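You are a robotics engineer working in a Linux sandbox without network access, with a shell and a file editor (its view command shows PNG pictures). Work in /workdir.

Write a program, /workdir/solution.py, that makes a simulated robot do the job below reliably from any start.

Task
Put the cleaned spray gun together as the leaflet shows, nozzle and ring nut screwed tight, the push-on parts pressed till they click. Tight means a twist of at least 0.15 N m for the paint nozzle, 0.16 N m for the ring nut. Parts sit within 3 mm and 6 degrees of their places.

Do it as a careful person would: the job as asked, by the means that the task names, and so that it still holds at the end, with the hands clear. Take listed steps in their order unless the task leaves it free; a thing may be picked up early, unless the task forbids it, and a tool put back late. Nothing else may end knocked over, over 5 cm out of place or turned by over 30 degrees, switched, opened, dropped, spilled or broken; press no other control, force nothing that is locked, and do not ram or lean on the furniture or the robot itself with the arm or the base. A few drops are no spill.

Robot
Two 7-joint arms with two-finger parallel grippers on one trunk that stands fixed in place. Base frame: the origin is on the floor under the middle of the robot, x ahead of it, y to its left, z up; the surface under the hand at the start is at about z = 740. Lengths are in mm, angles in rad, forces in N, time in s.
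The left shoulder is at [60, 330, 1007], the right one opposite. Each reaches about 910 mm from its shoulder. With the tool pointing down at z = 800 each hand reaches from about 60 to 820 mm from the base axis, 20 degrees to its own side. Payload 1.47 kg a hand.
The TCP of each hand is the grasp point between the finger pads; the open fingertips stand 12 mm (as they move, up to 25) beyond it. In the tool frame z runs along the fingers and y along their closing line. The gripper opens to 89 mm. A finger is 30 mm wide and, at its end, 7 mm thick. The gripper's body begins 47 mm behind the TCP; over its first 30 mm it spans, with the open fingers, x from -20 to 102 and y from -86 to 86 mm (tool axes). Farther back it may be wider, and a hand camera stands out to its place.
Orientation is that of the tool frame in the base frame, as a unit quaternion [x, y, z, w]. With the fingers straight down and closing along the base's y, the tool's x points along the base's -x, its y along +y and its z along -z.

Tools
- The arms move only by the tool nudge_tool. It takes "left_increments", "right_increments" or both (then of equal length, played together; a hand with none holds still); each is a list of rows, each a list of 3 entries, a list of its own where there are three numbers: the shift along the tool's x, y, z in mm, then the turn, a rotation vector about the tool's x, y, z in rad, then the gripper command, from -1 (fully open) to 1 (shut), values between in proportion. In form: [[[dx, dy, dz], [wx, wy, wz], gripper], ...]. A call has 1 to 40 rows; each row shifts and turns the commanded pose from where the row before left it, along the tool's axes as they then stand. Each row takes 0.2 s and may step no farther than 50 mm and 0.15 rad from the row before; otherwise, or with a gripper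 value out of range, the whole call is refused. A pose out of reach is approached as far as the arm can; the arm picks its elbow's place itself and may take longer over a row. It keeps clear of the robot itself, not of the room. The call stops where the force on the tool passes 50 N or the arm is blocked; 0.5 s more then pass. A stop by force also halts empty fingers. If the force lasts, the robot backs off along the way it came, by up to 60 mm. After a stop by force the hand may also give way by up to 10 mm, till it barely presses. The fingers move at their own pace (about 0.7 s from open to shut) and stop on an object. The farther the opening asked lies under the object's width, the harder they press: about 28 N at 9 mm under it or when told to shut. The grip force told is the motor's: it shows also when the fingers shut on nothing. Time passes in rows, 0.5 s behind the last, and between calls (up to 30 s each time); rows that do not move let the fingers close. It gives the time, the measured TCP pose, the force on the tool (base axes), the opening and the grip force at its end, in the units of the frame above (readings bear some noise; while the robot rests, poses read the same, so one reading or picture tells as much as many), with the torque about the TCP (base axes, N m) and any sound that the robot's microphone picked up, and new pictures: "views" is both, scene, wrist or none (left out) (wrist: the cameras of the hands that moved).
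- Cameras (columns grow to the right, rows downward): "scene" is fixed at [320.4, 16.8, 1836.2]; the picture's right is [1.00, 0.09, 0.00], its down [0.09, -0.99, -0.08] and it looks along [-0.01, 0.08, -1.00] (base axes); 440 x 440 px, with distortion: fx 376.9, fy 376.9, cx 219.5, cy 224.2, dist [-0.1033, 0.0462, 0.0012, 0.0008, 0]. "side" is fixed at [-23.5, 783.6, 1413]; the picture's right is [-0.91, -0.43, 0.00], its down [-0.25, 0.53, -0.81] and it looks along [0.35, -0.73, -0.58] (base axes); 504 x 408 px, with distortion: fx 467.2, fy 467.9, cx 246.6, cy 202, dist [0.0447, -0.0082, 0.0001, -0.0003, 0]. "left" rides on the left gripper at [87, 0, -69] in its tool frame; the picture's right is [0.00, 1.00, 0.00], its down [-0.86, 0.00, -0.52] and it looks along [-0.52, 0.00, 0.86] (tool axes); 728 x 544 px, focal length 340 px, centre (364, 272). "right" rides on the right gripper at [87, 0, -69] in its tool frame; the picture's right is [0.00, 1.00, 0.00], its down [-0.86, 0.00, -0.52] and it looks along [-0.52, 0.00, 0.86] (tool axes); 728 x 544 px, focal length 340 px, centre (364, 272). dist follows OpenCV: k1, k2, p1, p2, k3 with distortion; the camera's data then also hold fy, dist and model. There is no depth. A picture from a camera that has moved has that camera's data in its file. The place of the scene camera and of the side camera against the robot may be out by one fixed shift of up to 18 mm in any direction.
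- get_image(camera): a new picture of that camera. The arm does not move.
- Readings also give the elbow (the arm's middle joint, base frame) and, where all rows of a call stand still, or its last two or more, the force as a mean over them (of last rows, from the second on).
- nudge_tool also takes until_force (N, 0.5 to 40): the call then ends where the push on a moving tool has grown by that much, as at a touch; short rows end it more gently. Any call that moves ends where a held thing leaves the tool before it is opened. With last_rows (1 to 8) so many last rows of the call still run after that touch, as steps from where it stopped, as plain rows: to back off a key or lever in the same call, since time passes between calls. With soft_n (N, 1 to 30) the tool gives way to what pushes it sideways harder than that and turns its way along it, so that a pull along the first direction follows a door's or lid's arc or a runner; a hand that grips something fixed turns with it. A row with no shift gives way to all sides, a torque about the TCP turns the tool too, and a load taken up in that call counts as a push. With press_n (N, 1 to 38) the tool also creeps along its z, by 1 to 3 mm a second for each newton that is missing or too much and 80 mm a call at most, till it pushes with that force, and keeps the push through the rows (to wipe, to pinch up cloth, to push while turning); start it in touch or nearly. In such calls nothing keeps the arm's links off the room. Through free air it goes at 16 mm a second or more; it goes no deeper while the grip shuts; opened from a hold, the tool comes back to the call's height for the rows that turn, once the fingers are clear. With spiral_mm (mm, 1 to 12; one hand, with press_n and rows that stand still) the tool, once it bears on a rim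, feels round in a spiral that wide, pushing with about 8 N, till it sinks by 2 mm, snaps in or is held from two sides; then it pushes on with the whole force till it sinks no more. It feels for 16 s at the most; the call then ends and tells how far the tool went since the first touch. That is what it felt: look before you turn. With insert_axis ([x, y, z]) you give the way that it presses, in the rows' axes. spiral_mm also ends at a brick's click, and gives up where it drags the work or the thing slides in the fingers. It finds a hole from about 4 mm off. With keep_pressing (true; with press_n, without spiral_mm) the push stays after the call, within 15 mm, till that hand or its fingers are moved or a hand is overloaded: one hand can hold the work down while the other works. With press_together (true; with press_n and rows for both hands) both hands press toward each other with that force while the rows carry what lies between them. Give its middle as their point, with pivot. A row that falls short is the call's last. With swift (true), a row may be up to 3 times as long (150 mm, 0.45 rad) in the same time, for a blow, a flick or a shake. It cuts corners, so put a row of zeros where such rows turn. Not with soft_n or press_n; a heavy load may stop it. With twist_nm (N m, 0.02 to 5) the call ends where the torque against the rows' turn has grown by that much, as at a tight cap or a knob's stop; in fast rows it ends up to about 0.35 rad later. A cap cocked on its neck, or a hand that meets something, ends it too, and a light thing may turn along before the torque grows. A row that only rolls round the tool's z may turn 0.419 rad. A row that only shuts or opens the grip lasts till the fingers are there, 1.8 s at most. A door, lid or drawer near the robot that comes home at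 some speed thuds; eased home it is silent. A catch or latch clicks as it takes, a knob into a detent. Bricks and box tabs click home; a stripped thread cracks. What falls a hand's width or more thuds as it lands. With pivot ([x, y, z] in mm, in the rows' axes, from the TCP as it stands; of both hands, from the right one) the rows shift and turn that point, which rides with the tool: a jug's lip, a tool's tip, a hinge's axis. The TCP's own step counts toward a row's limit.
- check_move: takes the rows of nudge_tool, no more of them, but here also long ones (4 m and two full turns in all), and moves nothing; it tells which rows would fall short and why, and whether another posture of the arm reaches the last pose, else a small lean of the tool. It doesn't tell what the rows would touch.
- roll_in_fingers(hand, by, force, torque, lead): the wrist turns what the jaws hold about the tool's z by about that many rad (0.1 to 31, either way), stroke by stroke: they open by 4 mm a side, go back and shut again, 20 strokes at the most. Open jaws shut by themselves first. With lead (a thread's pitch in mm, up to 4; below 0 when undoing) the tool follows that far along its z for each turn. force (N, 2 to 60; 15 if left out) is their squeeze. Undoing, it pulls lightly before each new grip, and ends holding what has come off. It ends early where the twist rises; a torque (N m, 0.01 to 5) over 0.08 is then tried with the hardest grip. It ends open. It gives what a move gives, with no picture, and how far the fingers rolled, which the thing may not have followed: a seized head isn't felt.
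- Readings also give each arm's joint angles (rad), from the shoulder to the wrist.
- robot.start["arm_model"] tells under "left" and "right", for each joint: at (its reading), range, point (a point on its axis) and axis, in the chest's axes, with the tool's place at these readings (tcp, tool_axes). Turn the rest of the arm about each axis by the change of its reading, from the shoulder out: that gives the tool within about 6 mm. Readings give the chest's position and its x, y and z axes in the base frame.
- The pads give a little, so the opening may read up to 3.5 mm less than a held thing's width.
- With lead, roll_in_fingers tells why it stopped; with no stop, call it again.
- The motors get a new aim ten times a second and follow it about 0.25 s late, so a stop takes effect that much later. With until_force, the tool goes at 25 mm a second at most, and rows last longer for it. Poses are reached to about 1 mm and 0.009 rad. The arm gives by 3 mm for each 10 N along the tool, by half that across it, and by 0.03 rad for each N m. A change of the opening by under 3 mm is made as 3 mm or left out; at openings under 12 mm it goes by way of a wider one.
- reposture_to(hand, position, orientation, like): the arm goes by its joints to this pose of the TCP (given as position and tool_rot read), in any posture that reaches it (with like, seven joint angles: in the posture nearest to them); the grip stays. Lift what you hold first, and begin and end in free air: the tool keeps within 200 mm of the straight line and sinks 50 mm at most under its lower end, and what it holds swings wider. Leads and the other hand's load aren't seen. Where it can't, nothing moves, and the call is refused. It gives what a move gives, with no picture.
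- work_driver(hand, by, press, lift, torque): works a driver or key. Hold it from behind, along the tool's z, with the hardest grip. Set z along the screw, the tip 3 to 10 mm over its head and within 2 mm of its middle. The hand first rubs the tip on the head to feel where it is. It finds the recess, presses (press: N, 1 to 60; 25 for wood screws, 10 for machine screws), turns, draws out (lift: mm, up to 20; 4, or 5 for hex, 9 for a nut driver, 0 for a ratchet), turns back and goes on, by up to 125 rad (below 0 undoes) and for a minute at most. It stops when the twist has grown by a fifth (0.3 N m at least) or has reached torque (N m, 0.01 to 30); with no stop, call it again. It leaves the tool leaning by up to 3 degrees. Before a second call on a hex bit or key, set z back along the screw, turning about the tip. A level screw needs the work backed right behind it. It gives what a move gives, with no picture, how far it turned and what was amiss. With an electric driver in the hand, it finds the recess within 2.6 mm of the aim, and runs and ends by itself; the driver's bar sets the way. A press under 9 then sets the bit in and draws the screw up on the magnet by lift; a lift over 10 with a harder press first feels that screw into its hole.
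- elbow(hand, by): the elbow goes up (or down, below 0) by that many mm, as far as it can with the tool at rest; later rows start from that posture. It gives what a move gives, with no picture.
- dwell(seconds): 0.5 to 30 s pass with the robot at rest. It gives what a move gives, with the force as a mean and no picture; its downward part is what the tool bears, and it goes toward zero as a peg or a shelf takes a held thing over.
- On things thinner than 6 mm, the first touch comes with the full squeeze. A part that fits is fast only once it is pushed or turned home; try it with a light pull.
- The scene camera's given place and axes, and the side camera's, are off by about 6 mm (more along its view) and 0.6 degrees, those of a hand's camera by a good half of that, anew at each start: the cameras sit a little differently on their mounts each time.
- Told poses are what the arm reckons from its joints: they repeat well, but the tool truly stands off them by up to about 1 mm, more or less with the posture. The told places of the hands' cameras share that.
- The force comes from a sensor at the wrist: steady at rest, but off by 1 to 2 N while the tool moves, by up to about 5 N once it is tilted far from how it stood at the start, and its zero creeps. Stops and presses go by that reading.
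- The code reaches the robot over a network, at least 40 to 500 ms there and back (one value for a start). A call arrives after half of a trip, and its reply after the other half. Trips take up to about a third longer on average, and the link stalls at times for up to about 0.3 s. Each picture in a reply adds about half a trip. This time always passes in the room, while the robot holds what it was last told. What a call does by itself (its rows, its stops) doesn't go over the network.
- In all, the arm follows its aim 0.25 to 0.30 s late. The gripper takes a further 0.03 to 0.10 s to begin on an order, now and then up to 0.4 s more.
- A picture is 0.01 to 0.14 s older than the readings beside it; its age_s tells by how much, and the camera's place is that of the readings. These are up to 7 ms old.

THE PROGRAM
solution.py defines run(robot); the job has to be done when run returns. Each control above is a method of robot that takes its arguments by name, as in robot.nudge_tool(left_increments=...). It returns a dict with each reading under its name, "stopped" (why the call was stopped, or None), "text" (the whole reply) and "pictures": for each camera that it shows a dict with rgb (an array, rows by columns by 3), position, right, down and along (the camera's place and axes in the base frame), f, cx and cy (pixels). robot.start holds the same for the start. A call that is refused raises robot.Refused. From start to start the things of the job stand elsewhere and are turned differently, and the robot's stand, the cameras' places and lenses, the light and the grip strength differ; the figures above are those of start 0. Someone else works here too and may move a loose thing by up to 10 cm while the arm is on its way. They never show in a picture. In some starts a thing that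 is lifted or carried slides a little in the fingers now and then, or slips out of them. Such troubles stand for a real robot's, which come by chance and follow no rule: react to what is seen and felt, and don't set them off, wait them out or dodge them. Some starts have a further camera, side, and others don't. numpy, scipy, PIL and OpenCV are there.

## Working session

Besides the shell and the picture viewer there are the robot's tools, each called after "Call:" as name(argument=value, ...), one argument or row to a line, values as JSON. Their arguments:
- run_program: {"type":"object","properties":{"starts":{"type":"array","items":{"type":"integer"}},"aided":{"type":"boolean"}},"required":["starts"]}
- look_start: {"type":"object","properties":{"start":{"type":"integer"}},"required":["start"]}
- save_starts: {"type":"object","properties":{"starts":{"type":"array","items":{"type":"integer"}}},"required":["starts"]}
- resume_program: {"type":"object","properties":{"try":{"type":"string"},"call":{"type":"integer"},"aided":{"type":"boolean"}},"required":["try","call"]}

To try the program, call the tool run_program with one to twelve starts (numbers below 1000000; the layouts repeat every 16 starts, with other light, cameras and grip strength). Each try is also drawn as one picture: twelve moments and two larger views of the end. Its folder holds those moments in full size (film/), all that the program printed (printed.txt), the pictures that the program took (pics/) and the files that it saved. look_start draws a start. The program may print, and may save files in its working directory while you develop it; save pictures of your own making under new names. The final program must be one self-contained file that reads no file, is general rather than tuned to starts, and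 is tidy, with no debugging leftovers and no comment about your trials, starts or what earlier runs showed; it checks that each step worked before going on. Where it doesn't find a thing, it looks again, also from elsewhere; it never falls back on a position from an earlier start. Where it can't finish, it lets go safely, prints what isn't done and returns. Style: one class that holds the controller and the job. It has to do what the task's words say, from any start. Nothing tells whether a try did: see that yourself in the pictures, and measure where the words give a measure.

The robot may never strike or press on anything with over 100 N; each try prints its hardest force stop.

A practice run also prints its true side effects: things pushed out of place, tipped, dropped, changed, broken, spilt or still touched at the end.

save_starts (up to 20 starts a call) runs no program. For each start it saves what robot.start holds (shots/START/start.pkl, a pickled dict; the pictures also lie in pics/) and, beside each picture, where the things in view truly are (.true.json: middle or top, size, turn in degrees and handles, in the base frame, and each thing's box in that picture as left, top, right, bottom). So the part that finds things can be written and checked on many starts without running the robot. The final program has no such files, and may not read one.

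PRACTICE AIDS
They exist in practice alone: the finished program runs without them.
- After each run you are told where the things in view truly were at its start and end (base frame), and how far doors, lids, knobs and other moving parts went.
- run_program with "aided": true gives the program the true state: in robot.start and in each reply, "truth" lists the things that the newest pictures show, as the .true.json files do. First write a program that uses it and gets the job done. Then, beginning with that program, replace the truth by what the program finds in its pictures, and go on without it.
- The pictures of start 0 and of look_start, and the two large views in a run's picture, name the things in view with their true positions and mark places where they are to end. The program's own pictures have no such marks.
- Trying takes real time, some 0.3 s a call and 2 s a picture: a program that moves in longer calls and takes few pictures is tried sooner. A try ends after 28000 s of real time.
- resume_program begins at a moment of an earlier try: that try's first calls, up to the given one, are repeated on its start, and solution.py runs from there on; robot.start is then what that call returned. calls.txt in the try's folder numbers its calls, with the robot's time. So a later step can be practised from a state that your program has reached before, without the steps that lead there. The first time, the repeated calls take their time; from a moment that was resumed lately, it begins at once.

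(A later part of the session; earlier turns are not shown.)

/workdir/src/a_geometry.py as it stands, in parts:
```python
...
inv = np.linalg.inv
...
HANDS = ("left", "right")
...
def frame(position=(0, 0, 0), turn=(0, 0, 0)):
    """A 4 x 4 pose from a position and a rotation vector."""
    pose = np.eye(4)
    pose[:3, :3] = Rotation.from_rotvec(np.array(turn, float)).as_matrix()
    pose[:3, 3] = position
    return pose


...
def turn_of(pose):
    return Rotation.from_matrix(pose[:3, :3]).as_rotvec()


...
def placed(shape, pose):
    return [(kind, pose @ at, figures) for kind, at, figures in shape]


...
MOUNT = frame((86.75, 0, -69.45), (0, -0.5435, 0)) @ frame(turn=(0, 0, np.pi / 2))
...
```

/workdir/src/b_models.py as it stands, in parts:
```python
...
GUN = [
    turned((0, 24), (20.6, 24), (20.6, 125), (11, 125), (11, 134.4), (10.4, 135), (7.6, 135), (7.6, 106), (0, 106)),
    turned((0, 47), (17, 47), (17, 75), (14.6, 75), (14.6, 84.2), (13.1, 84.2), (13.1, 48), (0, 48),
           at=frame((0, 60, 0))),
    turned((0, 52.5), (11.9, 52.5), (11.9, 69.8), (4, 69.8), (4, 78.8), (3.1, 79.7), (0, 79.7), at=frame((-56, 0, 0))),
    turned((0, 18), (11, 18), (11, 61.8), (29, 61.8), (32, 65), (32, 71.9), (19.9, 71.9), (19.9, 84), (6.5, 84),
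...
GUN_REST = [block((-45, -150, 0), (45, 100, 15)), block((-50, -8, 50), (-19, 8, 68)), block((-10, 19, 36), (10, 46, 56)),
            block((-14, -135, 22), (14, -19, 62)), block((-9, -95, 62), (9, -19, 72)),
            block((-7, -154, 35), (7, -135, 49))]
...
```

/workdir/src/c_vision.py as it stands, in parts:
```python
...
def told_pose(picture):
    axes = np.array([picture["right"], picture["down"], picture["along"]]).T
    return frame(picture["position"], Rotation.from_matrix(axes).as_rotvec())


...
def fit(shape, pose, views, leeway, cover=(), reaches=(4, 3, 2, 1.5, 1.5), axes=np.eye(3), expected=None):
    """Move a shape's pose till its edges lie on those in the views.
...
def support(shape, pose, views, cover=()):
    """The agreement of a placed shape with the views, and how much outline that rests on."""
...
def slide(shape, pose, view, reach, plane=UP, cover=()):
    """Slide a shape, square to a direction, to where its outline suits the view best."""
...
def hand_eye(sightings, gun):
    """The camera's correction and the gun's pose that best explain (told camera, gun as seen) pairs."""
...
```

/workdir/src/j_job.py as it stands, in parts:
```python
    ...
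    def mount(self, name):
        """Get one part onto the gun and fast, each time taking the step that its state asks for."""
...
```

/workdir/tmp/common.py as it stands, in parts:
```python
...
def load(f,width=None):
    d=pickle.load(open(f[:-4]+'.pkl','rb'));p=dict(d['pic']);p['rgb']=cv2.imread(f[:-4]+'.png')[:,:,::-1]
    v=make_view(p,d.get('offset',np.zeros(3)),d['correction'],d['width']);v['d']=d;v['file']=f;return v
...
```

```bash
cd /workdir && cat > g <<'E'
#!/bin/bash
# g RUN START part : log of one part
./f $1 $2 ${4:-150} | awk -v p="$3" '/^=====/{on=($0 ~ p)} on'
E
chmod +x g; ./g 043 33 'stem|baffle|gasket' | grep -v 'TRUE seat' | head -120
```

```text
===== valve stem t=373 real=299
  plan valve stem left direct True lean 0 az -45 held [ 0.    0.   48.94] [ 0. -0. -1.] 1.2s
   watch valve stem 0.29
  CMP located valve stem err [ 1.05  1.21 -0.66] tilt est 0.0 true 0.0
  CMP gripped w=12.4 s0=0.30 valve stem err [1.14 1.67 0.34] tilt est 0.3 true 1.0
  SLID [-2.19  0.47  0.35] 3.7 deg
   >> nudge_tool the left tool went since the first touch: [-3.2, 1.4, 0.1] | stopped in row 2 (left hand): it sank and bears again, or is held from t
   inserted to -0.6 of 10 [ 0.1 -0.4  0.9]
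  seat valve stem score 0.11 height 2.4 tilt 1.0 [-0.58  1.57] yaw 0.0
  seat valve stem score 0.11 height 0.7 tilt 0.4 [-0.16  0.44] yaw -0.0
SETBACK valve stem it doesn't sit in its place
  seat valve stem score 0.38 height 2.6 tilt 0.3 [-0.44 -0.07] yaw 0.0
  seat valve stem score 0.35 height 0.1 tilt 0.2 [-1.86  0.61] yaw 0.0
===== air baffle t=802 real=522
  plan air baffle left direct True lean 15 az -165 held [12.55  0.   26.07] [-0.26 -0.   -0.97] 1.3s
   watch air baffle 0.06
  SEARCH ['air baffle']
   candidate air baffle 0.10 [-73.76 -47.54   5.9 ] [-0. -0.  1.]
   candidate air baffle 1.12 [-98.04 -12.93   5.87] [-0.  0.  1.]
SETBACK air baffle something has been moved
  plan air baffle left direct True lean 0 az -165 held [ 0.    0.   25.27] [ 0. -0. -1.] 1.6s
  CMP located air baffle err [ 1.15  0.28 -0.38] tilt est 0.0 true 0.0
  CMP gripped w=40.8 s0=0.40 air baffle err [ 2.37  0.68 -0.39] tilt est 0.3 true 0.0
   >> nudge_tool the left tool went since the first touch: [-2.2, 0.6, -3.2] | stopped in row 2 (left hand): it sank and bears again, or is held from 
  SLID [ 0.51 -0.13 -1.03] 0.6 deg
   inserted to 0.2 of 2 [-0.6 -0.1  0.3]
  seat air baffle score 0.54 height 1.8 tilt 2.7 [-0.37 -0.28] yaw 0.1
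===== cup gasket t=1106 real=682
  plan cup gasket right direct True lean 2 az 1 held [-0.   -2.5  50.08] [0. 1. 0.] 0.3s
  CMP located cup gasket err [ 1.14  1.02 -0.18] tilt est 91.0 true 90.0
SETBACK cup gasket it isn't in the fingers
  SEARCH ['cup gasket']
   candidate cup gasket 0.92 [  47.13 -276.94   35.01] [-0.01 -1.   -0.01]
   candidate cup gasket 0.92 [  47.39 -277.57   35.  ] [ 0.   -1.    0.01]
  plan cup gasket right direct True lean 1 az -1 held [-0.   -2.5  50.08] [0. 1. 0.] 0.5s
  CMP located cup gasket err [ 1.2   0.01 -0.18] tilt est 88.2 true 90.0
SETBACK cup gasket it isn't in the fingers
  SEARCH ['cup gasket']
   candidate cup gasket 0.92 [  47.61 -277.72   34.99] [ 0.   -1.    0.01]
   candidate cup gasket 0.92 [  47.61 -277.78   34.99] [ 0.   -1.    0.02]
  plan cup gasket right direct True lean 1 az 0 held [-0.   -2.5  50.08] [0. 1. 0.] 0.6s
   watch tube strainer 0.32
  CMP located cup gasket err [ 0.87 -0.28 -0.19] tilt est 88.3 true 90.0
SETBACK cup gasket it isn't in the fingers
  SEARCH ['cup gasket']
   candidate cup gasket 0.90 [  47.19 -277.65   35.  ] [-0.01 -1.    0.02]
   candidate cup gasket 0.90 [  47.19 -277.75   35.  ] [-0.   -1.    0.02]
  plan cup gasket right direct True lean 1 az -0 held [-0.   -2.5  50.08] [0. 1. 0.] 0.7s
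  CMP located cup gasket err [ 0.94 -0.33 -0.19] tilt est 88.0 true 90.0
SETBACK cup gasket it isn't in the fingers
  SEARCH ['cup gasket']
   candidate cup gasket 0.91 [  47.51 -277.72   35.  ] [ 0.   -1.    0.02]
   candidate cup gasket 0.91 [  47.5  -277.78   34.99] [ 0.   -1.    0.02]
  plan cup gasket right direct True lean 1 az 0 held [-0.   -2.5  50.08] [0. 1. 0.] 0.7s
   watch tube strainer 0.33
  CMP located cup gasket err [ 1.11 -0.22 -0.2 ] tilt est 88.3 true 90.0
SETBACK cup gasket it isn't in the fingers
  SEARCH ['cup gasket']
   candidate cup gasket 0.90 [  47.46 -278.12   34.99] [-0.   -1.    0.01]
   candidate cup gasket 0.91 [  47.44 -277.87   34.99] [-0.01 -1.    0.  ]
  plan cup gasket right direct True lean 0 az -1 held [-0.   -2.5  50.08] [0. 1. 0.] 0.7s
  CMP located cup gasket err [ 1.18 -0.74 -0.19] tilt est 89.6 true 90.0
SETBACK cup gasket it isn't in the fingers
  SEARCH ['cup gasket']
   candidate cup gasket 0.91 [  47.17 -277.61   34.99] [-0.01 -1.    0.01]
   candidate cup gasket 0.91 [  47.19 -277.57   35.  ] [-0.01 -1.    0.01]
   candidate cup gasket 0.96 [  47.35 -277.54   34.95] [ 0.02 -1.    0.02]
   candidate cup gasket 0.96 [  47.32 -277.56   34.95] [ 0.02 -1.    0.02]
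   candidate cup gasket 0.16 [  35.05 -297.3    27.9 ] [-0.  0.  1.]
  plan cup gasket right direct True lean 1 az 1 held [-0.   -2.5  50.08] [0. 1. 0.] 2.4s
  CMP located cup gasket err [ 1.1   0.38 -0.18] tilt est 89.3 true 90.0
SETBACK cup gasket it isn't in the fingers
  SEARCH ['cup gasket']
   candidate cup gasket 0.90 [  47.49 -277.66   35.  ] [-0.   -1.    0.02]
   candidate cup gasket 0.91 [  47.51 -277.71   35.  ] [-0.   -1.    0.02]
   candidate cup gasket 0.98 [  47.14 -277.55   34.96] [ 0.01 -1.    0.02]
   candidate cup gasket 0.99 [  47.1  -277.58   34.96] [ 0.01 -1.    0.02]
   candidate cup gasket 0.19 [  44.84 -302.66   27.9 ] [ 0. -0.  1.]
   candidate cup gasket 0.90 [  47.09 -276.78   35.  ] [ 0.   -1.   -0.01]
   candidate cup gasket 0.90 [  47.13 -276.79   35.  ] [ 0.01 -1.   -0.01]
   candidate cup gasket 0.38 [  48.78 -286.13   38.58] [0.01 0.99 0.13]
SETBACK cup gasket it isn't to be found
  SEARCH ['cup gasket']
   candidate cup gasket 0.91 [  47.47 -277.95   34.99] [-0.   -1.    0.02]
   candidate cup gasket 0.91 [  47.48 -278.     34.99] [-0.   -1.    0.02]
   candidate cup gasket 0.99 [  47.23 -277.81   34.94] [ 0.01 -1.    0.02]
   candidate cup gasket 0.99 [  47.18 -277.78   34.94] [ 0.01 -1.    0.02]
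   candidate cup gasket 0.20 [  44.9  -303.16   27.9 ] [-0.  0.  1.]
   candidate cup gasket 0.88 [  46.95 -276.46   35.01] [ 0.   -1.   -0.03]
   candidate cup gasket 0.88 [  46.94 -276.48   35.01] [ 0.   -1.   -0.03]
   candidate cup gasket 0.37 [  48.26 -285.78   37.79] [-0.01  0.99  0.14]
SETBACK cup gasket it isn't to be found
  SEARCH ['cup gasket']
   candidate cup gasket 0.93 [  47.43 -277.73   35.  ] [-0.   -1.    0.01]
   candidate cup gasket 0.93 [  47.45 -277.71   35.  ] [-0.   -1.    0.01]
   candidate cup gasket 0.98 [  46.98 -277.8    34.95] [ 0.01 -1.    0.02]
   candidate cup gasket 0.98 [  46.98 -277.78   34.95] [ 0.01 -1.    0.02]
   candidate cup gasket 0.14 [  50.94 -303.18   27.9 ] [ 0. -0.  1.]
   candidate cup gasket 0.89 [  47.39 -277.16   35.01] [ 0.   -1.   -0.01]
   candidate cup gasket 0.89 [  47.41 -277.15   35.  ] [ 0.01 -1.   -0.01]
   candidate cup gasket 0.40 [  47.68 -286.17   37.77] [0.01 0.99 0.13]
SETBACK cup gasket it isn't to be found
  SEARCH ['cup gasket']
   candidate cup gasket 0.89 [  47.27 -276.82   35.  ] [-0.03 -1.   -0.02]
   candidate cup gasket 0.90 [  47.24 -276.75   35.  ] [-0.03 -1.   -0.02]
   candidate cup gasket 0.97 [  47.21 -277.7    34.95] [ 0.01 -1.    0.03]
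   candidate cup gasket 0.97 [  47.19 -277.69   34.95] [ 0.01 -1.    0.03]
   candidate cup gasket 0.14 [  43.02 -303.     27.9 ] [ 0. -0.  1.]
   candidate cup gasket 0.90 [  47.37 -276.8    35.  ] [ 0.   -1.   -0.01]
   candidate cup gasket 0.89 [  47.24 -276.61   35.  ] [-0.   -1.   -0.02]
   candidate cup gasket 0.37 [  49.43 -285.65   38.65] [-0.01 -0.99 -0.13]
SETBACK cup gasket it isn't to be found
  SEARCH ['cup gasket']
   candidate cup gasket 0.93 [  47.38 -277.53   34.99] [-0.   -1.    0.01]
   candidate cup gasket 0.93 [  47.46 -277.6    34.99] [-0.   -1.    0.01]
   candidate cup gasket 0.95 [  47.38 -277.54   34.96] [ 0.02 -1.    0.02]
   candidate cup gasket 0.95 [  47.35 -277.51   34.96] [ 0.02 -1.    0.02]
   candidate cup gasket 0.19 [  42.79 -303.06   27.9 ] [-0. -0.  1.]
   candidate cup gasket 0.89 [  47.46 -277.31   34.99] [ 0.01 -1.    0.  ]
   candidate cup gasket 0.89 [  47.45 -277.32   34.99] [ 0.01 -1.    0.  ]
```

```bash
cd /workdir && grep -A400 '===== cup' runs/043_start33/log.txt | grep -e '^grip' -e close_on -e until_force | head -16 | cut -c1-140; for s in 32 34 36; do grep -A40 '===== cup' runs/043_start$s/log.txt | grep -e '^grip' | head -4; done; ./g 043 34 'air filter|seal|nozzle|gasket' | grep -v candidate; ./g 043 36 gasket
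```

```text
grip right 88.8 88.8 0.0 [ 0.2  0.6 -0.3]
grip right 14.2 14.4 0.1 [ 0.4  0.6 -0.2]
move right True [ 574.11 -267.08  824.88] [ 0.31 -0.34  0.02] [ 0.4  0.8 -0.6] {'until_force': 3}  
grip right 1.2 0.0 20.4 [ 0.2  0.9 -0.7]
grip right 0 0.0 20.6 [ 0.3  0.8 -0.5]
look right my/177_close_on_gasket bias [-0.64  0.73 -3.75]
grip right 88.8 88.8 0.2 [ 0.5  1.  -0.4]
grip right 14.2 14.4 0.0 [ 0.1  0.8 -0.1]
move right True [ 574.19 -265.65  824.88] [ 0.48 -0.53  0.83] [ 0.8  0.9 -0.3] {'until_force': 3}  
grip right 1.2 0.0 22.7 [ 0.8  0.8 -0.4]
grip right 0 0.0 22.4 [ 0.8  1.  -0.3]
look right my/185_close_on_gasket bias [-0.41  0.45 -3.75]
grip right 88.8 88.8 0.1 [ 0.5  0.4 -0.5]
grip right 14.2 14.8 0.0 [ 0.8  0.8 -0.6]
move right True [ 573.87 -266.    824.88] [-1.1  -0.62 -1.78] [ 0.5  0.8 -0.2] {'until_force': 3}  
grip right 1.2 0.0 22.9 [ 0.6  0.8 -0.3]
grip right 14.2 13.6 0.1 [ 0.7  0.1 -0.6]
grip right 1.2 4.8 25.2 [ 0.6 -0.4 -0.8]
grip right 0 4.8 25.3 [ 0.5 -0.1 -0.9]
grip right 14.2 13.5 0.1 [-0.6  0.6  0.8]
grip right 1.2 4.8 25.5 [-0.4  0.6  1. ]
grip right 0 4.8 25.8 [-0.4  0.6  0.9]
grip right 13.2 12.9 0.0 [-0.4  0.6  0.2]
grip right 14.2 14.4 0.1 [ 0.9 -2.2  0.5]
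grip right 1.2 5.1 26.5 [-0.2  0.  -0.4]
grip right 0 5.1 26.1 [-0.2  0.1 -0.5]
grip right 12.1 12.0 0.2 [-0.5 -0.3 -0.4]
===== air filter t=194 real=204
  plan air filter left direct True lean 0 az -15 held [ 0.    0.   53.92] [ 0. -0. -1.] 0.3s
   watch air filter 0.29
SETBACK air filter it doesn't lie as planned
  plan air filter left direct True lean 0 az -15 held [ 0.    0.   53.92] [ 0. -0. -1.] 0.3s
   watch air filter 0.33
  CMP located air filter err [ 0.88 -1.2   0.15] tilt est 0.0 true 0.0
  CMP gripped w=23.1 s0=0.33 air filter err [ 0.68 -0.76  0.14] tilt est 0.2 true 0.0
   >> nudge_tool the left tool went since the first touch: [-0.5, 2.3, 0.3]
   inserted to 6.7 of 20 [ -3.6 -12.5   9. ]
move left False [424.93 221.96 895.71] [ 0.33  6.2  -3.69] [-0.3 -0.3  0.1]   [-1.691, 0.496, 2.002, 2.464, -0.538, 0.963, -0.024]
  TRUE seat miss [-0.5   1.32 -0.47] tilt 0 yaw -30.0
  seat air filter score 0.71 height -0.4 tilt 0.3 [-0.09  0.25] yaw 0.0
===== nozzle seal t=399 real=318
  SEARCH ['nozzle seal']
   touched -0.4243861981028658 [-0.6  0.   0.2]
   >> nudge_tool stopped in row 5 (left hand): the held thing left the tool; the commanded pose is now the measured one
move left False [340.05 438.9  781.61] [ 0.5   1.2  -0.13] [-0.7 -0.2 -0.3]  stopped in row 5 (left hand): the held thing left the tool; the commanded
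SETBACK nozzle seal it isn't in the fingers
  SEARCH ['nozzle seal']
   touched -0.41334847233827077 [-0.5  0.1  0.3]
   >> nudge_tool stopped in row 5 (left hand): the held thing left the tool; the commanded pose is now the measured one
move left False [424.7  158.89 929.96] [ 0.4  -0.61 -0.31] [-0.7 -0.2 -0.1]  stopped in row 5 (left hand): the held thing left the tool; the commanded
  TRUE seat miss [-1.54  0.31  5.25] tilt 23 yaw -147.0
  seat nozzle seal score 0.39 height 1.2 tilt 0.7 [ 0.09 -0.  ] yaw -0.0
  TRUE seat miss [-1.54  0.31  5.25] tilt 23 yaw -147.0
  seat nozzle seal score 0.61 height 5.4 tilt 22.3 [-0.25 -0.21] yaw -0.4
  plan nozzle seal left direct True lean 7 az 54 held [11.52  0.   22.53] [-0.26 -0.   -0.97] 4.0s
  CMP located nozzle seal err [ 0.82 -0.95 -0.17] tilt est 22.2 true 23.0
  CMP gripped w=31.5 s0=0.47 nozzle seal err [-0.28 -1.15 -0.19] tilt est 22.2 true 22.0
   inserted to 2.5 of 7 [-1.2 -0.1  0.2]
  TRUE seat miss [-0.54  1.31 -0.75] tilt 0 yaw -144.0
  seat nozzle seal score 0.65 height -0.2 tilt 0.3 [ 0.26 -0.27] yaw -0.0
  TRUE seat miss [-0.54  1.31 -0.75] tilt 0 yaw -144.0
  seat nozzle seal score 0.63 height -0.4 tilt 0.3 [ 0.19 -0.46] yaw -0.0
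   pushed 0.2 [-3.   2.3  9. ] False
  TRUE seat miss [-0.54  1.31 -0.75] tilt 0 yaw -144.0
  seat nozzle seal score 0.65 height -0.6 tilt 0.4 [0.08 0.01] yaw 0.0
  TRUE seat miss [-0.54  1.31 -0.75] tilt 0 yaw -144.0
  seat nozzle seal score 0.65 height -0.5 tilt 0.3 [0.23 0.04] yaw 0.0
===== paint nozzle t=586 real=429
  plan paint nozzle left direct True lean 16 az 75 held [-10.76   0.    21.51] [ 0.97 -0.   -0.26] 1.5s
  CMP located paint nozzle err [0.25 0.88 1.54] tilt est 90.3 true 90.0
  CMP gripped w=30.0 s0=0.44 paint nozzle err [0.49 1.32 1.39] tilt est 90.1 true 90.0
   >> nudge_tool heard: thud | stopped in row 5 (left hand): the held thing left the tool; the commanded pose is now the measured one
move left False [407.63 163.31 941.41] [145.05  62.32 -15.8 ] [-0.7 -0.3  0. ]  stopped in row 5 (left hand): the held thing left the tool; the comman
SETBACK paint nozzle the hand didn't get there
  SEARCH ['paint nozzle']
  plan paint nozzle left direct False lean 11 az 19 held [-6.06  0.   14.69] [ 0.87 -0.    0.5 ] 3.2s
  CMP located paint nozzle err [ 1.38 -0.28  1.85] tilt est 107.5 true 109.0
  CMP gripped w=30.0 s0=0.38 paint nozzle err [ 1.71 -0.32  1.93] tilt est 107.5 true 109.0
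unreachable left [([563.0, 309.0, 925.0], np.float64(18.0)), ([269.0, 115.0, 925.0], np.float64(-45.0)), ([269.0, 115.0, 772.0], np.float64(-45.0))]
  SEARCH ['paint nozzle']
  plan paint nozzle left direct False lean 0 az 0 held [-7.    0.   21.19] [ 1. -0. -0.] 1.3s
  CMP located paint nozzle err [ 1.42 -1.78  1.43] tilt est 91.9 true 90.0
  CMP gripped w=30.0 s0=0.48 paint nozzle err [ 1.36 -1.5   1.44] tilt est 91.6 true 90.0
  SEARCH ['paint nozzle']
  plan paint nozzle left direct False lean 3 az -46 held [-6.76  0.   17.38] [ 0.97 -0.    0.26] 1.8s
  CMP located paint nozzle err [ 0.72 -1.94  1.38] tilt est 109.8 true 109.0
  CMP gripped w=30.0 s0=0.42 paint nozzle err [ 1.15 -2.01  1.35] tilt est 110.0 true 109.0
  SEARCH ['paint nozzle']
  plan paint nozzle left direct True lean 30 az -45 held [-10.06   0.    23.69] [ 0.87 -0.   -0.5 ] 1.6s
  CMP located paint nozzle err [ 2.52 -2.33  1.53] tilt est 90.0 true 90.0
  CMP gripped w=30.0 s0=0.39 paint nozzle err [ 2.61 -2.92  1.22] tilt est 90.0 true 90.0
   inserted to 5.2 of 5.8 [-1.8 -0.7  1. ]
   >> nudge_tool stopped in row 2 (left hand): the force on the tool passed its limit at 55 N (the readings are from after the stop); the commanded po
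move left False [377.62 186.03 916.96] [ 33.7  -16.23 -27.03] [-21.9  17.3  14.2]  stopped in row 2 (left hand): the force on the tool passed its limi
  TRUE seat miss [-0.54  1.31  2.03] tilt 0 yaw 134.0
  seat paint nozzle score 0.43 height 3.3 tilt 0.6 [-0.27  0.06] yaw -0.0
   >> roll_in_fingers fingers rolled: 13.998 | strokes: 6
   >> roll_in_fingers fingers rolled: 5.288 | strokes: 4 | stopped: the twist at the wrist rose to the torque asked for
  TRUE seat miss [-0.54  1.31 -0.97] tilt 0 yaw 113.0
  seat paint nozzle score 0.53 height 0.5 tilt 0.9 [ 0.2  -0.13] yaw 0.0
===== cup gasket t=1118 real=728
  plan cup gasket right direct True lean 1 az -0 held [-0.   -2.5  50.08] [0. 1. 0.] 1.5s
  CMP located cup gasket err [ 0.23 -1.54  0.89] tilt est 90.6 true 90.0
  CMP gripped w=4.8 s0=0.39 cup gasket err [ 1.5  -0.29  0.89] tilt est 90.5 true 90.0
   >> nudge_tool stopped in row 2 (right hand): the held thing left the tool; the commanded pose is now the measured one
move right False [ 473.51 -119.3   865.74] [0.1 0.5 0.1] [-0.6  0.6  0.2]  stopped in row 2 (right hand): the held thing left the tool; the commanded 
SETBACK cup gasket it can't be lifted
  SEARCH ['cup gasket']
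  plan cup gasket right direct True lean 0 az -0 held [-0.   -2.5  50.08] [0. 1. 0.] 0.6s
   watch tube strainer 0.30
  CMP located cup gasket err [ 0.28 -0.92  0.87] tilt est 89.5 true 90.0
  CMP gripped w=5.1 s0=0.40 cup gasket err [ 0.49 -0.56  0.87] tilt est 89.5 true 90.0
  SLID [-0.32  0.3  -0.87] 0.3 deg
   inserted to 6.6 of 8.7 [-0.3  0.   0.6]
  TRUE seat miss [-0.59 -6.39 -1.87] tilt 90 yaw 176.0
  seat cup gasket score 0.60 height 6.7 tilt 1.9 [0.09 0.03] yaw 0.0
   pushed 1.4 [ -4.6 -15.1   6.9] True
  TRUE seat miss [-0.59  0.61 -0.87] tilt 90 yaw 180.0
  seat cup gasket score 0.62 height 0.0 tilt 0.2 [0.04 0.05] yaw 0.0
===== cup gasket t=826 real=602
  plan cup gasket right direct True lean 0 az 0 held [-0.   -2.5  50.08] [0. 1. 0.] 1.5s
  CMP located cup gasket err [-1.56 -0.44  0.35] tilt est 89.7 true 90.0
  CMP gripped w=5.1 s0=0.39 cup gasket err [-1.35  0.13  0.35] tilt est 89.8 true 91.0
  SLID [-0.07 -0.1  -0.11] 0.6 deg
  SLID [-0.28 -0.27  0.14] 1.0 deg
SETBACK cup gasket it can't be put on as it is held
  SEARCH ['cup gasket']
   candidate cup gasket 1.10 [-112.41  -78.58   28.89] [ 0.02 -1.    0.  ]
   candidate cup gasket 0.09 [  50.87 -284.75   37.34] [ 0.02 -1.    0.  ]
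  plan cup gasket left direct True lean 0 az 1 held [-0.   -2.5  50.08] [0. 1. 0.] 1.5s
  CMP located cup gasket err [-0.89  1.32  0.34] tilt est 91.1 true 90.0
  CMP gripped w=4.0 s0=0.48 cup gasket err [-1.07  1.7   0.35] tilt est 91.2 true 90.0
   >> nudge_tool stopped in row 7 (left hand): the held thing left the tool; the commanded pose is now the measured one
move left False [525.24   7.64 890.76] [ 0.04  0.37 -0.53] [-0.2  0.4 -0.3]  stopped in row 7 (left hand): the held thing left the tool; the commanded
SETBACK cup gasket the hand didn't get there
  TRUE seat miss [  5.08 -48.09 -50.35] tilt 31 yaw -111.0
  seat cup gasket score -0.12 height -1.1 tilt 2.2 [0.01 0.08] yaw 0.0
  TRUE seat miss [  5.08 -48.09 -50.35] tilt 31 yaw -111.0
  seat cup gasket score -0.17 height -1.1 tilt 3.5 [-0.01 -0.09] yaw -0.0
  SEARCH ['cup gasket']
   candidate cup gasket 0.00 [ -0.15 -72.96  99.69] [-0.   -1.   -0.06]
   candidate cup gasket 0.12 [  51.55 -267.03   36.44] [-0.03 -1.    0.  ]
   candidate cup gasket 0.45 [   9.66 -126.65   16.9 ] [-0.  0.  1.]
SETBACK cup gasket there is no way to take it
SETBACK cup gasket there is no way to take it
SETBACK cup gasket there is no way to take it
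SETBACK cup gasket there is no way to take it
SETBACK cup gasket there is no way to take it
SETBACK cup gasket there is no way to take it
SETBACK cup gasket there is no way to take it
SETBACK cup gasket there is no way to take it
SETBACK cup gasket there is no way to take it
SETBACK cup gasket there is no way to take it
SETBACK cup gasket there is no way to take it
SETBACK cup gasket there is no way to take it
SETBACK cup gasket there is no way to take it
SETBACK cup gasket there is no way to take it
SETBACK cup gasket there is no way to take it
SETBACK cup gasket there is no way to take it
SETBACK cup gasket there is no way to take it
SETBACK cup gasket there is no way to take it
Stopped (cup gasket: there is no way to take it). Not done: cup gasket, suction tube, tube strainer.
END t=927 real=688
```

```bash
cd /workdir && grep -h '^gun' runs/043_*/log.txt; cat > tmp/t33.py <<'E'
exec(open('/workdir/tmp/common.py').read())
for r in sys.argv[1:]:
    fs=sorted(glob.glob(r+'/my/*calibrate*.png'));last=load(sorted(glob.glob(r+'/my/*overlook*.png'))[0])['d']
    for hand in HANDS:
        S=[];sc=[]
        for f in fs:
            view=load(f)
            if view['d']['hand']!=hand: continue
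            G=view['d']['gun']
            pose = slide(GUN, G, view, 24, cover=placed(GUN_REST, G))[0]
            pose = fit(GUN, pose, [view], (10, 10, 10, 0.03, 0.03, 0.03), placed(GUN_REST, pose),(6, 4, 3, 2, 1.5, 1.5))
            s=support(GUN, pose, [view], placed(GUN_REST, pose))[0];sc.append(s)
            if s>0.35: S.append((view["told"], inv(view["pose"]) @ pose))
        c,g=hand_eye(S,G)
        print(r[-2:],hand,np.array(sc),'corr',c[:3,3],np.degrees(turn_of(c)),'gun',g[:3,3])
        for told,seen in S:
            e=inv(g@frame((0,0,110)))@told@c@seen@frame((0,0,110));print('     ',e[:3,3],np.degrees(turn_of(e)))
E
python3 tmp/t33.py runs/043_start33
```

```text
gun [424.49  61.45 740.72] [ 0.    0.   -0.24] offset [-1.35  1.09  0.39] leaflet True
gun [526.41  11.05 739.81] [0.   0.   2.73] offset [ 1.83  0.66 -0.64] leaflet True
gun [425.54 158.69 740.87] [0.   0.   0.71] offset [ 0.1  -1.59  0.23] leaflet True
gun [523.89 110.39 740.35] [0.   0.   0.33] offset [-1.36  0.49 -0.02] leaflet True
gun [423.73 -38.94 740.33] [0.   0.   1.04] offset [-1.13  1.2  -0.29] leaflet True
gun [476.35 -40.65 741.14] [0.   0.   1.24] offset [ 1.37 -1.13  0.7 ] leaflet True
33 left [0.52 0.56 0.52 0.54 0.6  0.59 0.55 0.51 0.52] corr [-0.84  2.18  1.67] [-0.11  0.21  0.02] gun [526.41  11.05 739.81]
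      [0.03 0.02 0.52] [ 0.18  0.31 -0.04]
      [-0.11 -0.51 -0.41] [ 0.15 -0.03 -0.07]
      [ 0.31  0.27 -0.01] [-0.01 -0.16  0.26]
      [ 0.23  0.22 -0.12] [-0.12 -0.29  0.27]
      [-0.06 -0.24 -0.23] [ 0.06 -0.07  0.04]
      [ 0.05 -0.17 -0.34] [ 0.23 -0.32  0.07]
      [0.   0.29 0.61] [ 0.02  0.18 -0.03]
      [-0.13  0.    0.2 ] [-0.01 -0.26 -0.18]
      [-0.27 -0.02  0.08] [ 0.09 -0.12 -0.16]
33 right [0.56 0.47 0.25 0.61 0.49 0.57 0.3  0.6  0.6 ] corr [  1.71   1.11 -11.84] [ 0.06 -0.11  0.08] gun [524.59  10.39 740.46]
      [ 0.29 -0.09 -0.22] [0.41 0.26 0.01]
      [0.43 2.68 4.06] [-0.24 -0.27  0.  ]
      [ 0.03 -0.55 -1.23] [ 0.24 -0.03  0.02]
      [-0.24  0.24  1.36] [-0.68 -0.67 -0.42]
      [ 0.03 -0.39 -0.35] [ 0.09  0.26 -0.21]
      [-0.19  0.06  0.14] [0.23 0.04 0.16]
      [-0.2   0.04 -0.02] [ 0.18 -0.09  0.2 ]
```

```bash
cd /workdir && for s in 32 33 34 36 37 38; do for h in left right; do grep "^look $h" runs/043_start$s/log.txt | tail -n +12 | sed 's/.*bias \[//; s/\]//' | python3 -c "
import sys,numpy as np
a=np.loadtxt(sys.stdin).reshape(-1,3);print('$s $h',len(a),a.mean(0).round(2),a.std(0).round(2),abs(a-a.mean(0)).max(0).round(1))"; done; done; grep '^look right' runs/043_start33/log.txt | sed -n '20,50p'
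```

```text
32 left 141 [-0.49  1.55  0.15] [0.21 0.19 0.25] [1.4 0.6 1.1]
32 right 34 [-1.22  0.98  0.4 ] [0.21 0.24 0.2 ] [0.5 0.6 0.5]
33 left 271 [1.5  0.43 0.22] [0.24 0.21 0.24] [1.1 1.  1.1]
33 right 262 [ 1.1   0.66 -4.17] [0.84 0.29 0.33] [2.7 2.2 1.5]
34 left 183 [ 0.04 -1.28  0.12] [0.28 0.28 0.25] [1.1 1.6 1.3]
34 right 33 [ 0.06 -1.41  0.46] [0.23 0.22 0.22] [0.5 0.7 0.5]
36 left 157 [-1.79  1.04 -1.22] [0.51 0.53 0.34] [1.7 1.5 1.4]
36 right 12 [-1.17  0.5   0.19] [0.15 0.18 0.14] [0.3 0.4 0.3]
37 left 58 [-1.13  0.87  0.21] [0.2  0.22 0.19] [0.7 0.7 0.5]
37 right 168 [-0.98  0.84  0.02] [0.2  0.23 0.21] [0.8 0.9 0.7]
38 left 27 [ 1.15 -0.64  0.1 ] [0.25 0.3  0.2 ] [0.6 1.  0.6]
38 right 49 [ 1.09 -1.1   1.13] [0.23 0.22 0.26] [0.7 1.1 0.5]
look right my/119_pick_nozzle bias [-0.01  1.21 -4.33]
look right my/120_lay_down_nozzle bias [-0.69 -1.55 -2.63]
look right my/121_overlook_nozzle bias [-0.59  0.53 -3.83]
look right my/122_overlook_nozzle bias [ 1.63  0.68 -4.53]
look right my/123_overlook_nozzle bias [-0.33  0.84 -3.72]
look right my/141_overlook_baffle bias [ 1.48  0.58 -4.29]
look right my/142_regroup_baffle bias [ 1.48  0.57 -4.29]
look right my/162_overlook_nut bias [ 1.62 -0.03 -4.18]
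look right my/163_approach_nut bias [-0.56  0.45 -3.07]
look right my/164_approach_nut bias [-0.52  0.56 -4.03]
look right my/165_close_on_nut bias [-0.39  0.29 -3.83]
look right my/166_pick_nut bias [-0.01  0.68 -2.71]
look right my/167_line_up_nut bias [-0.48 -0.36 -3.97]
look right my/168_line_up_nut bias [-0.25 -0.56 -3.91]
look right my/169_insert_nut bias [-0.37 -0.13 -3.8 ]
look right my/170_check_seat_nut bias [ 0.   -0.56 -3.91]
look right my/171_screw_nut bias [-0.26 -0.14 -3.59]
look right my/172_screw_nut bias [-0.33 -0.26 -3.85]
look right my/173_check_seat_nut bias [-0.42 -0.74 -3.78]
look right my/174_overlook_gasket bias [ 1.28  0.51 -4.3 ]
look right my/175_approach_gasket bias [-0.64  0.49 -3.63]
look right my/176_approach_gasket bias [-0.48  0.68 -3.8 ]
look right my/177_close_on_gasket bias [-0.64  0.73 -3.75]
look right my/178_regroup_gasket bias [-0.64  0.73 -3.74]
look right my/179_overlook_gasket bias [ 1.6   0.7  -4.22]
look right my/180_overlook_gasket bias [ 1.47  0.51 -4.53]
look right my/181_overlook_gasket bias [ 1.71  0.32 -4.24]
look right my/182_overlook_gasket bias [ 1.39  1.16 -4.13]
look right my/183_approach_gasket bias [-0.18  0.91 -3.64]
look right my/184_approach_gasket bias [-0.23  0.52 -3.1 ]
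look right my/185_close_on_gasket bias [-0.41  0.45 -3.75]
```

```bash
cd /workdir && cat > tmp/t34.py <<'E'
exec(open('/workdir/tmp/common.py').read())
import re
for r in sorted(glob.glob('runs/043_*')):
    L=[re.match(r'look (\w+) (\S+) bias \[(.*)\]',l) for l in open(r+'/log.txt') if l.startswith('look')]
    for hand in HANDS:
      for only in (True,False):
        A=[];B=[];W=[]
        for m in L:
            if m[1]!=hand or only and 'calibrate' not in m[2]: continue
            d=pickle.load(open(f'{r}/{m[2]}.pkl','rb'));b=np.array(m[3].split(),float)-d['offset']
            T=told_pose(d['pic'])@inv(MOUNT)
            A.append(np.hstack([np.eye(3),T[:3,:3]]));B.append(b);W.append(turn_of(inv(d['tool'])@T))
        x,*_=np.linalg.lstsq(np.vstack(A),np.concatenate(B),rcond=None)
        print(r[-2:],hand,len(A),'base',x[:3],'mount(tool)',x[3:],'mount(cam)',x[3:]@MOUNT[:3,:3],'res %.2f'%(np.vstack(A)@x-np.concatenate(B)).std(),'rot',np.degrees(np.mean(W,0)),np.degrees(np.std(W,0)),'f',d['pic']['f'],'corr',d['correction'][:3,3])
E
python3 tmp/t34.py; python3 - <<'E'
import pickle
d=pickle.load(open('/workdir/shots/1/start.pkl','rb'));print(d.keys());print({k:(v if k!='rgb' else 0) for k,v in d['pictures']['left'].items()});print(d['arm_model']['left']['tcp'],d['left_position'])
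E
```

```text
32 left 9 base [-0.55  1.55  0.25] mount(tool) [-0.03 -0.24  0.29] mount(cam) [-0.24 -0.12  0.27] res 0.17 rot [0.01 0.03 0.  ] [0.11 0.11 0.09] f 340.5 corr [0. 0. 0.]
32 left 152 base [-0.52  1.48  0.37] mount(tool) [-0.02 -0.1   0.24] mount(cam) [-0.1  -0.11  0.21] res 0.21 rot [0.11 0.08 0.01] [0.09 0.1  0.05] f 340.5 corr [-1.39 -0.26 -0.99]
32 right 9 base [ 0.2  -0.05  0.05] mount(tool) [-0.14  0.17  0.06] mount(cam) [0.17 0.08 0.13] res 0.40 rot [ 0.03  0.03 -0.01] [0.13 0.11 0.08] f 340.5 corr [0. 0. 0.]
32 right 45 base [ 0.2  -0.13  0.3 ] mount(tool) [-0.21  0.08  0.28] mount(cam) [0.08 0.03 0.35] res 0.25 rot [ 0.05  0.03 -0.01] [0.12 0.1  0.06] f 340.5 corr [ 0.23  0.41 -7.9 ]
33 left 9 base [ 1.48  0.4  -0.76] mount(tool) [ 0.42 -0.1  -0.92] mount(cam) [-0.1   0.12 -1.  ] res 0.47 rot [0.   0.07 0.04] [0.04 0.06 0.07] f 340.5 corr [0. 0. 0.]
33 left 282 base [1.47 0.35 0.38] mount(tool) [-0.04 -0.09  0.17] mount(cam) [-0.09 -0.05  0.16] res 0.24 rot [-0.    0.02  0.06] [0.05 0.06 0.05] f 340.5 corr [-0.84  2.18  1.67]
33 right 9 base [-0.3  -0.14 -0.32] mount(tool) [-1.91 -0.1   2.9 ] mount(cam) [-0.1   0.14  3.47] res 0.31 rot [0.02 0.02 0.06] [0.07 0.06 0.1 ] f 340.5 corr [0. 0. 0.]
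33 right 273 base [-0.26 -0.1   0.4 ] mount(tool) [-2.05 -0.15  3.5 ] mount(cam) [-0.15 -0.05  4.05] res 0.22 rot [-0.01  0.03  0.05] [0.05 0.05 0.05] f 340.5 corr [  1.71   1.11 -11.84]
34 left 9 base [ 0.06 -1.25  0.57] mount(tool) [-0.02 -0.12  0.38] mount(cam) [-0.12 -0.18  0.33] res 0.30 rot [0.02 0.02 0.01] [0.08 0.06 0.08] f 340.5 corr [0. 0. 0.]
34 left 194 base [ 0.05 -1.31  0.38] mount(tool) [-0.04 -0.04  0.26] mount(cam) [-0.04 -0.1   0.24] res 0.27 rot [-0.02  0.01  0.01] [0.06 0.07 0.05] f 340.5 corr [-0.53 -2.77  0.7 ]
34 right 9 base [-0.14  0.43 -0.84] mount(tool) [ 0.49  0.08 -1.06] mount(cam) [ 0.08  0.13 -1.15] res 0.37 rot [-0.01 -0.02  0.02] [0.11 0.05 0.08] f 340.5 corr [0. 0. 0.]
34 right 44 base [-0.07  0.25  0.26] mount(tool) [-0.    0.03  0.01] mount(cam) [ 0.03 -0.01  0.01] res 0.28 rot [-0.02 -0.01  0.03] [0.06 0.05 0.06] f 340.5 corr [-1.32  0.31  3.72]
36 left 9 base [-1.22  0.93  0.17] mount(tool) [-0.91 -0.09  1.28] mount(cam) [-0.09  0.12  1.57] res 0.24 rot [-0.03  0.05  0.05] [0.09 0.08 0.07] f 340.5 corr [0. 0. 0.]
36 left 168 base [-1.23  0.85  0.38] mount(tool) [-0.95  0.01  1.57] mount(cam) [ 0.01 -0.    1.83] res 0.26 rot [0.04 0.04 0.06] [0.06 0.07 0.05] f 340.5 corr [-1.19 -2.85 -9.82]
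36 right 9 base [ 0.1  -0.01  0.4 ] mount(tool) [ 0.03 -0.11  0.15] mount(cam) [-0.11 -0.1   0.11] res 0.30 rot [0.02 0.01 0.04] [0.08 0.05 0.08] f 340.5 corr [0. 0. 0.]
36 right 23 base [ 0.12 -0.05  0.39] mount(tool) [ 0.04 -0.08  0.15] mount(cam) [-0.08 -0.11  0.11] res 0.22 rot [0.03 0.06 0.05] [0.06 0.06 0.06] f 340.5 corr [ 2.12 -0.51 -0.45]
37 left 9 base [-1.05  0.78  0.65] mount(tool) [-0.09 -0.04  0.43] mount(cam) [-0.04 -0.14  0.41] res 0.20 rot [-0.01  0.03 -0.07] [0.05 0.06 0.09] f 340.5 corr [0. 0. 0.]
37 left 69 base [-1.04  0.85  0.49] mount(tool) [-0.1   0.04  0.27] mount(cam) [ 0.04 -0.05  0.28] res 0.20 rot [-0.01  0.02 -0.09] [0.05 0.06 0.05] f 340.5 corr [-0.44  0.54  0.74]
37 right 9 base [ 0.08 -0.17  0.15] mount(tool) [-0.03  0.02 -0.06] mount(cam) [ 0.02  0.06 -0.04] res 0.19 rot [-0.01 -0.01 -0.1 ] [0.05 0.05 0.07] f 340.5 corr [0. 0. 0.]
37 right 179 base [ 0.13 -0.23  0.35] mount(tool) [-0.07  0.12  0.04] mount(cam) [0.12 0.04 0.08] res 0.21 rot [ 0.01 -0.02 -0.08] [0.05 0.05 0.05] f 340.5 corr [-0.39  1.3   7.25]
38 left 9 base [ 1.15 -0.62  0.22] mount(tool) [-0.28  0.04 -0.04] mount(cam) [0.04 0.26 0.11] res 0.33 rot [-0.02  0.06 -0.03] [0.08 0.1  0.07] f 340.5 corr [0. 0. 0.]
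38 left 38 base [ 1.23 -0.66  0.35] mount(tool) [-0.15  0.02  0.21] mount(cam) [0.02 0.02 0.25] res 0.28 rot [ 0.04  0.08 -0.06] [0.07 0.06 0.07] f 340.5 corr [-0.29  0.65  4.07]
38 right 9 base [-0.07  0.02 -0.88] mount(tool) [ 0.21  0.15 -1.04] mount(cam) [ 0.15  0.36 -0.99] res 0.22 rot [ 0.02  0.01 -0.07] [0.08 0.07 0.06] f 340.5 corr [0. 0. 0.]
38 right 60 base [-0.14  0.09  0.37] mount(tool) [-0.15  0.01 -0.02] mount(cam) [0.01 0.14 0.06] res 0.25 rot [-0.    0.04 -0.06] [0.07 0.05 0.05] f 340.5 corr [-4.6   0.58  1.72]
dict_keys(['stopped', 'text', 'time', 'left_position', 'left_tool_rot', 'left_contact_force', 'left_ft_torque', 'left_grip_width', 'left_grasp_force', 'left_joint angles', 'left_elbow', 'right_position', 'right_tool_rot', 'right_contact_force', 'right_ft_torque', 'right_grip_width', 'right_grasp_force', 'right_joint angles', 'right_elbow', 'chest position', 'chest axes', 'pictures', 'arm_model'])
{'position': array([ 270.7,  160. , 1175.8]), 'right': array([1.0e-04, 1.0e+00, 1.8e-03]), 'down': array([ 0.8553, -0.001 ,  0.5183]), 'along': array([ 0.5183,  0.0015, -0.8553]), 'f': 340.5, 'cx': 364.0, 'cy': 272.0, 'age_s': 0.046, 'rgb': 0}
[357.9, 158.3, 99.1] [357.8, 158.2, 1106.0]
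```

```bash
cd /workdir && ./g 043 37 'baffle' | head -40; ./g 043 38 'air filter|stem' | uniq | head -30;  ./g 043 33 'nozzle' | grep -v -e 'TRUE' -e candid | tail -22
```

```text
===== air baffle t=748 real=509
  plan air baffle right direct True lean 0 az 150 held [ 0.    0.   25.27] [ 0. -0. -1.] 0.5s
  CMP located air baffle err [-0.86  1.35  0.3 ] tilt est 0.0 true 0.0
  CMP gripped w=40.0 s0=0.52 air baffle err [-0.51  0.34  0.31] tilt est 0.4 true 0.0
  SLID [-2.04  0.03 -2.75] 1.1 deg
  SLID [ 0.95 -0.1  -2.39] 2.8 deg
   >> nudge_tool the right tool went since the first touch: [-1.8, -1.8, -14.4] | stopped in row 2 (right hand): it sank and bears again, or is held f
   inserted to 3.3 of 2 [-0.3  0.6  0.4]
SETBACK air baffle it doesn't go on
   >> nudge_tool the right tool went since the first touch: [-1.9, -2.1, -14.3] | stopped in row 2 (right hand): it sank and bears again, or is held f
   inserted to 3.5 of 2 [0.3 0.3 0.4]
SETBACK air baffle it doesn't go on
   >> nudge_tool the right tool went since the first touch: [-1.4, -1.6, -14.5] | stopped in row 2 (right hand): it sank and bears again, or is held f
   inserted to 3.3 of 2 [0.4 0.4 0.3]
SETBACK air baffle it doesn't go on
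   >> nudge_tool the right tool went since the first touch: [-1.8, -0.7, -14.2] | stopped in row 2 (right hand): it sank and bears again, or is held f
   inserted to 3.2 of 2 [ 0.  -0.3  2.2]
SETBACK air baffle it doesn't go on
   >> nudge_tool the right tool went since the first touch: [-3.7, -2.3, -14.7] | stopped in row 2 (right hand): it sank and bears again, or is held f
   inserted to 3.3 of 2 [0.6 0.2 1.7]
SETBACK air baffle it doesn't go on
   >> nudge_tool the right tool went since the first touch: [-3.5, -1.0, -14.6] | stopped in row 2 (right hand): it sank and bears again, or is held f
   inserted to 3.3 of 2 [1.  0.6 0.8]
SETBACK air baffle it doesn't go on
   >> nudge_tool the right tool went since the first touch: [-2.2, -3.1, -14.4] | stopped in row 2 (right hand): it sank and bears again, or is held f
   inserted to 3.4 of 2 [0.4 0.2 1.4]
SETBACK air baffle it doesn't go on
   >> nudge_tool the right tool went since the first touch: [-1.7, -1.1, -13.8] | stopped in row 2 (right hand): it sank and bears again, or is held f
   inserted to 3.4 of 2 [0.3 0.4 0.9]
SETBACK air baffle it doesn't go on
   >> nudge_tool the right tool went since the first touch: [-4.2, -1.4, -14.5] | stopped in row 2 (right hand): it sank and bears again, or is held f
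   inserted to 3.5 of 2 [2.2 0.8 1. ]
SETBACK air baffle it doesn't go on
  SLID [ 0.08 -0.05 -4.57] 0.4 deg
   >> nudge_tool the right tool went since the first touch: [-0.9, -1.0, -10.0] | stopped in row 2 (right hand): it sank and bears again, or is held f
   inserted to 8.3 of 2 [0.5 0.5 1.1]
SETBACK air baffle it doesn't go on
   >> nudge_tool the right tool went since the first touch: [-1.2, -1.9, -9.9] | stopped in row 2 (right hand): it sank and bears again, or is held fr
   inserted to 8.0 of 2 [0.4 0.8 0.8]
SETBACK air baffle it doesn't go on
===== air filter t=222 real=223
  plan air filter left direct True lean 3 az -5 held [-18.44   0.    54.21] [ 0.26 -0.   -0.97] 1.7s
   watch air filter 0.31
SETBACK air filter it doesn't lie as planned
  plan air filter left direct True lean 0 az 0 held [ 0.    0.   53.92] [ 0. -0. -1.] 0.3s
  CMP located air filter err [ 1.35 -0.26  0.45] tilt est 0.0 true 0.0
  CMP gripped w=23.2 s0=0.40 air filter err [ 1.26 -0.71  0.44] tilt est 0.3 true 1.0
   >> nudge_tool the left tool went since the first touch: [-0.5, 0.6, -27.2] | stopped in row 2 (left hand): it sank and bears again, or is held from
   inserted to 5.4 of 20 [0.1 0.2 0.6]
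  TRUE seat miss [-1.28  1.65 -0.74] tilt 0 yaw -11.0
  seat air filter score 0.73 height -0.2 tilt 0.5 [ 0.68 -0.05] yaw -0.0
===== valve stem t=384 real=312
SETBACK valve stem there is no way to take it
Stopped (valve stem: there is no way to take it). Not done: valve stem, nozzle seal, paint nozzle, air baffle, air cap, ring nut, cup gasket, suction 
END t=452 real=408
===== nozzle seal t=458 real=344
  SEARCH ['nozzle seal']
  SEARCH ['nozzle seal']
   touched 0.40985958477563145 [-0.2 -0.1  0.3]
  seat nozzle seal score 0.60 height -0.1 tilt 0.8 [-0.13  0.23] yaw 0.0
  seat nozzle seal score 0.57 height 0.3 tilt 1.2 [ 0.21 -0.04] yaw 0.0
   pushed 0.2 [-0.8  1.2  7.2] False
  seat nozzle seal score 0.58 height 0.6 tilt 1.1 [-0.64 -0.08] yaw -0.0
  seat nozzle seal score 0.55 height -0.2 tilt 1.7 [-1.23  0.12] yaw 0.2
===== paint nozzle t=603 real=418
  plan paint nozzle right direct False lean 5 az 1 held [-0.24  0.   17.88] [-0.97 -0.    0.26] 2.8s
  CMP located paint nozzle err [1.61 0.73 0.55] tilt est 109.0 true 109.0
  CMP gripped w=30.0 s0=0.44 paint nozzle err [2.11 0.79 0.57] tilt est 109.1 true 109.0
  SEARCH ['paint nozzle']
  plan paint nozzle left direct True lean 31 az -136 held [-10.06   0.    23.69] [ 0.87 -0.   -0.5 ] 2.6s
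  CMP located paint nozzle err [1.49 0.09 0.56] tilt est 90.1 true 90.0
  CMP gripped w=30.0 s0=0.30 paint nozzle err [1.48 0.96 0.52] tilt est 90.2 true 90.0
   inserted to 4.7 of 5.8 [-0.7  0.   0.2]
  seat paint nozzle score 0.49 height 3.1 tilt 1.0 [0.15 0.27] yaw -0.0
   >> roll_in_fingers fingers rolled: 13.998 | strokes: 6
   >> roll_in_fingers fingers rolled: 4.206 | strokes: 4 | stopped: the twist at the wrist rose to the torque asked for
  seat paint nozzle score 0.49 height 0.1 tilt 1.1 [ 0.1  -0.24] yaw -0.0
```

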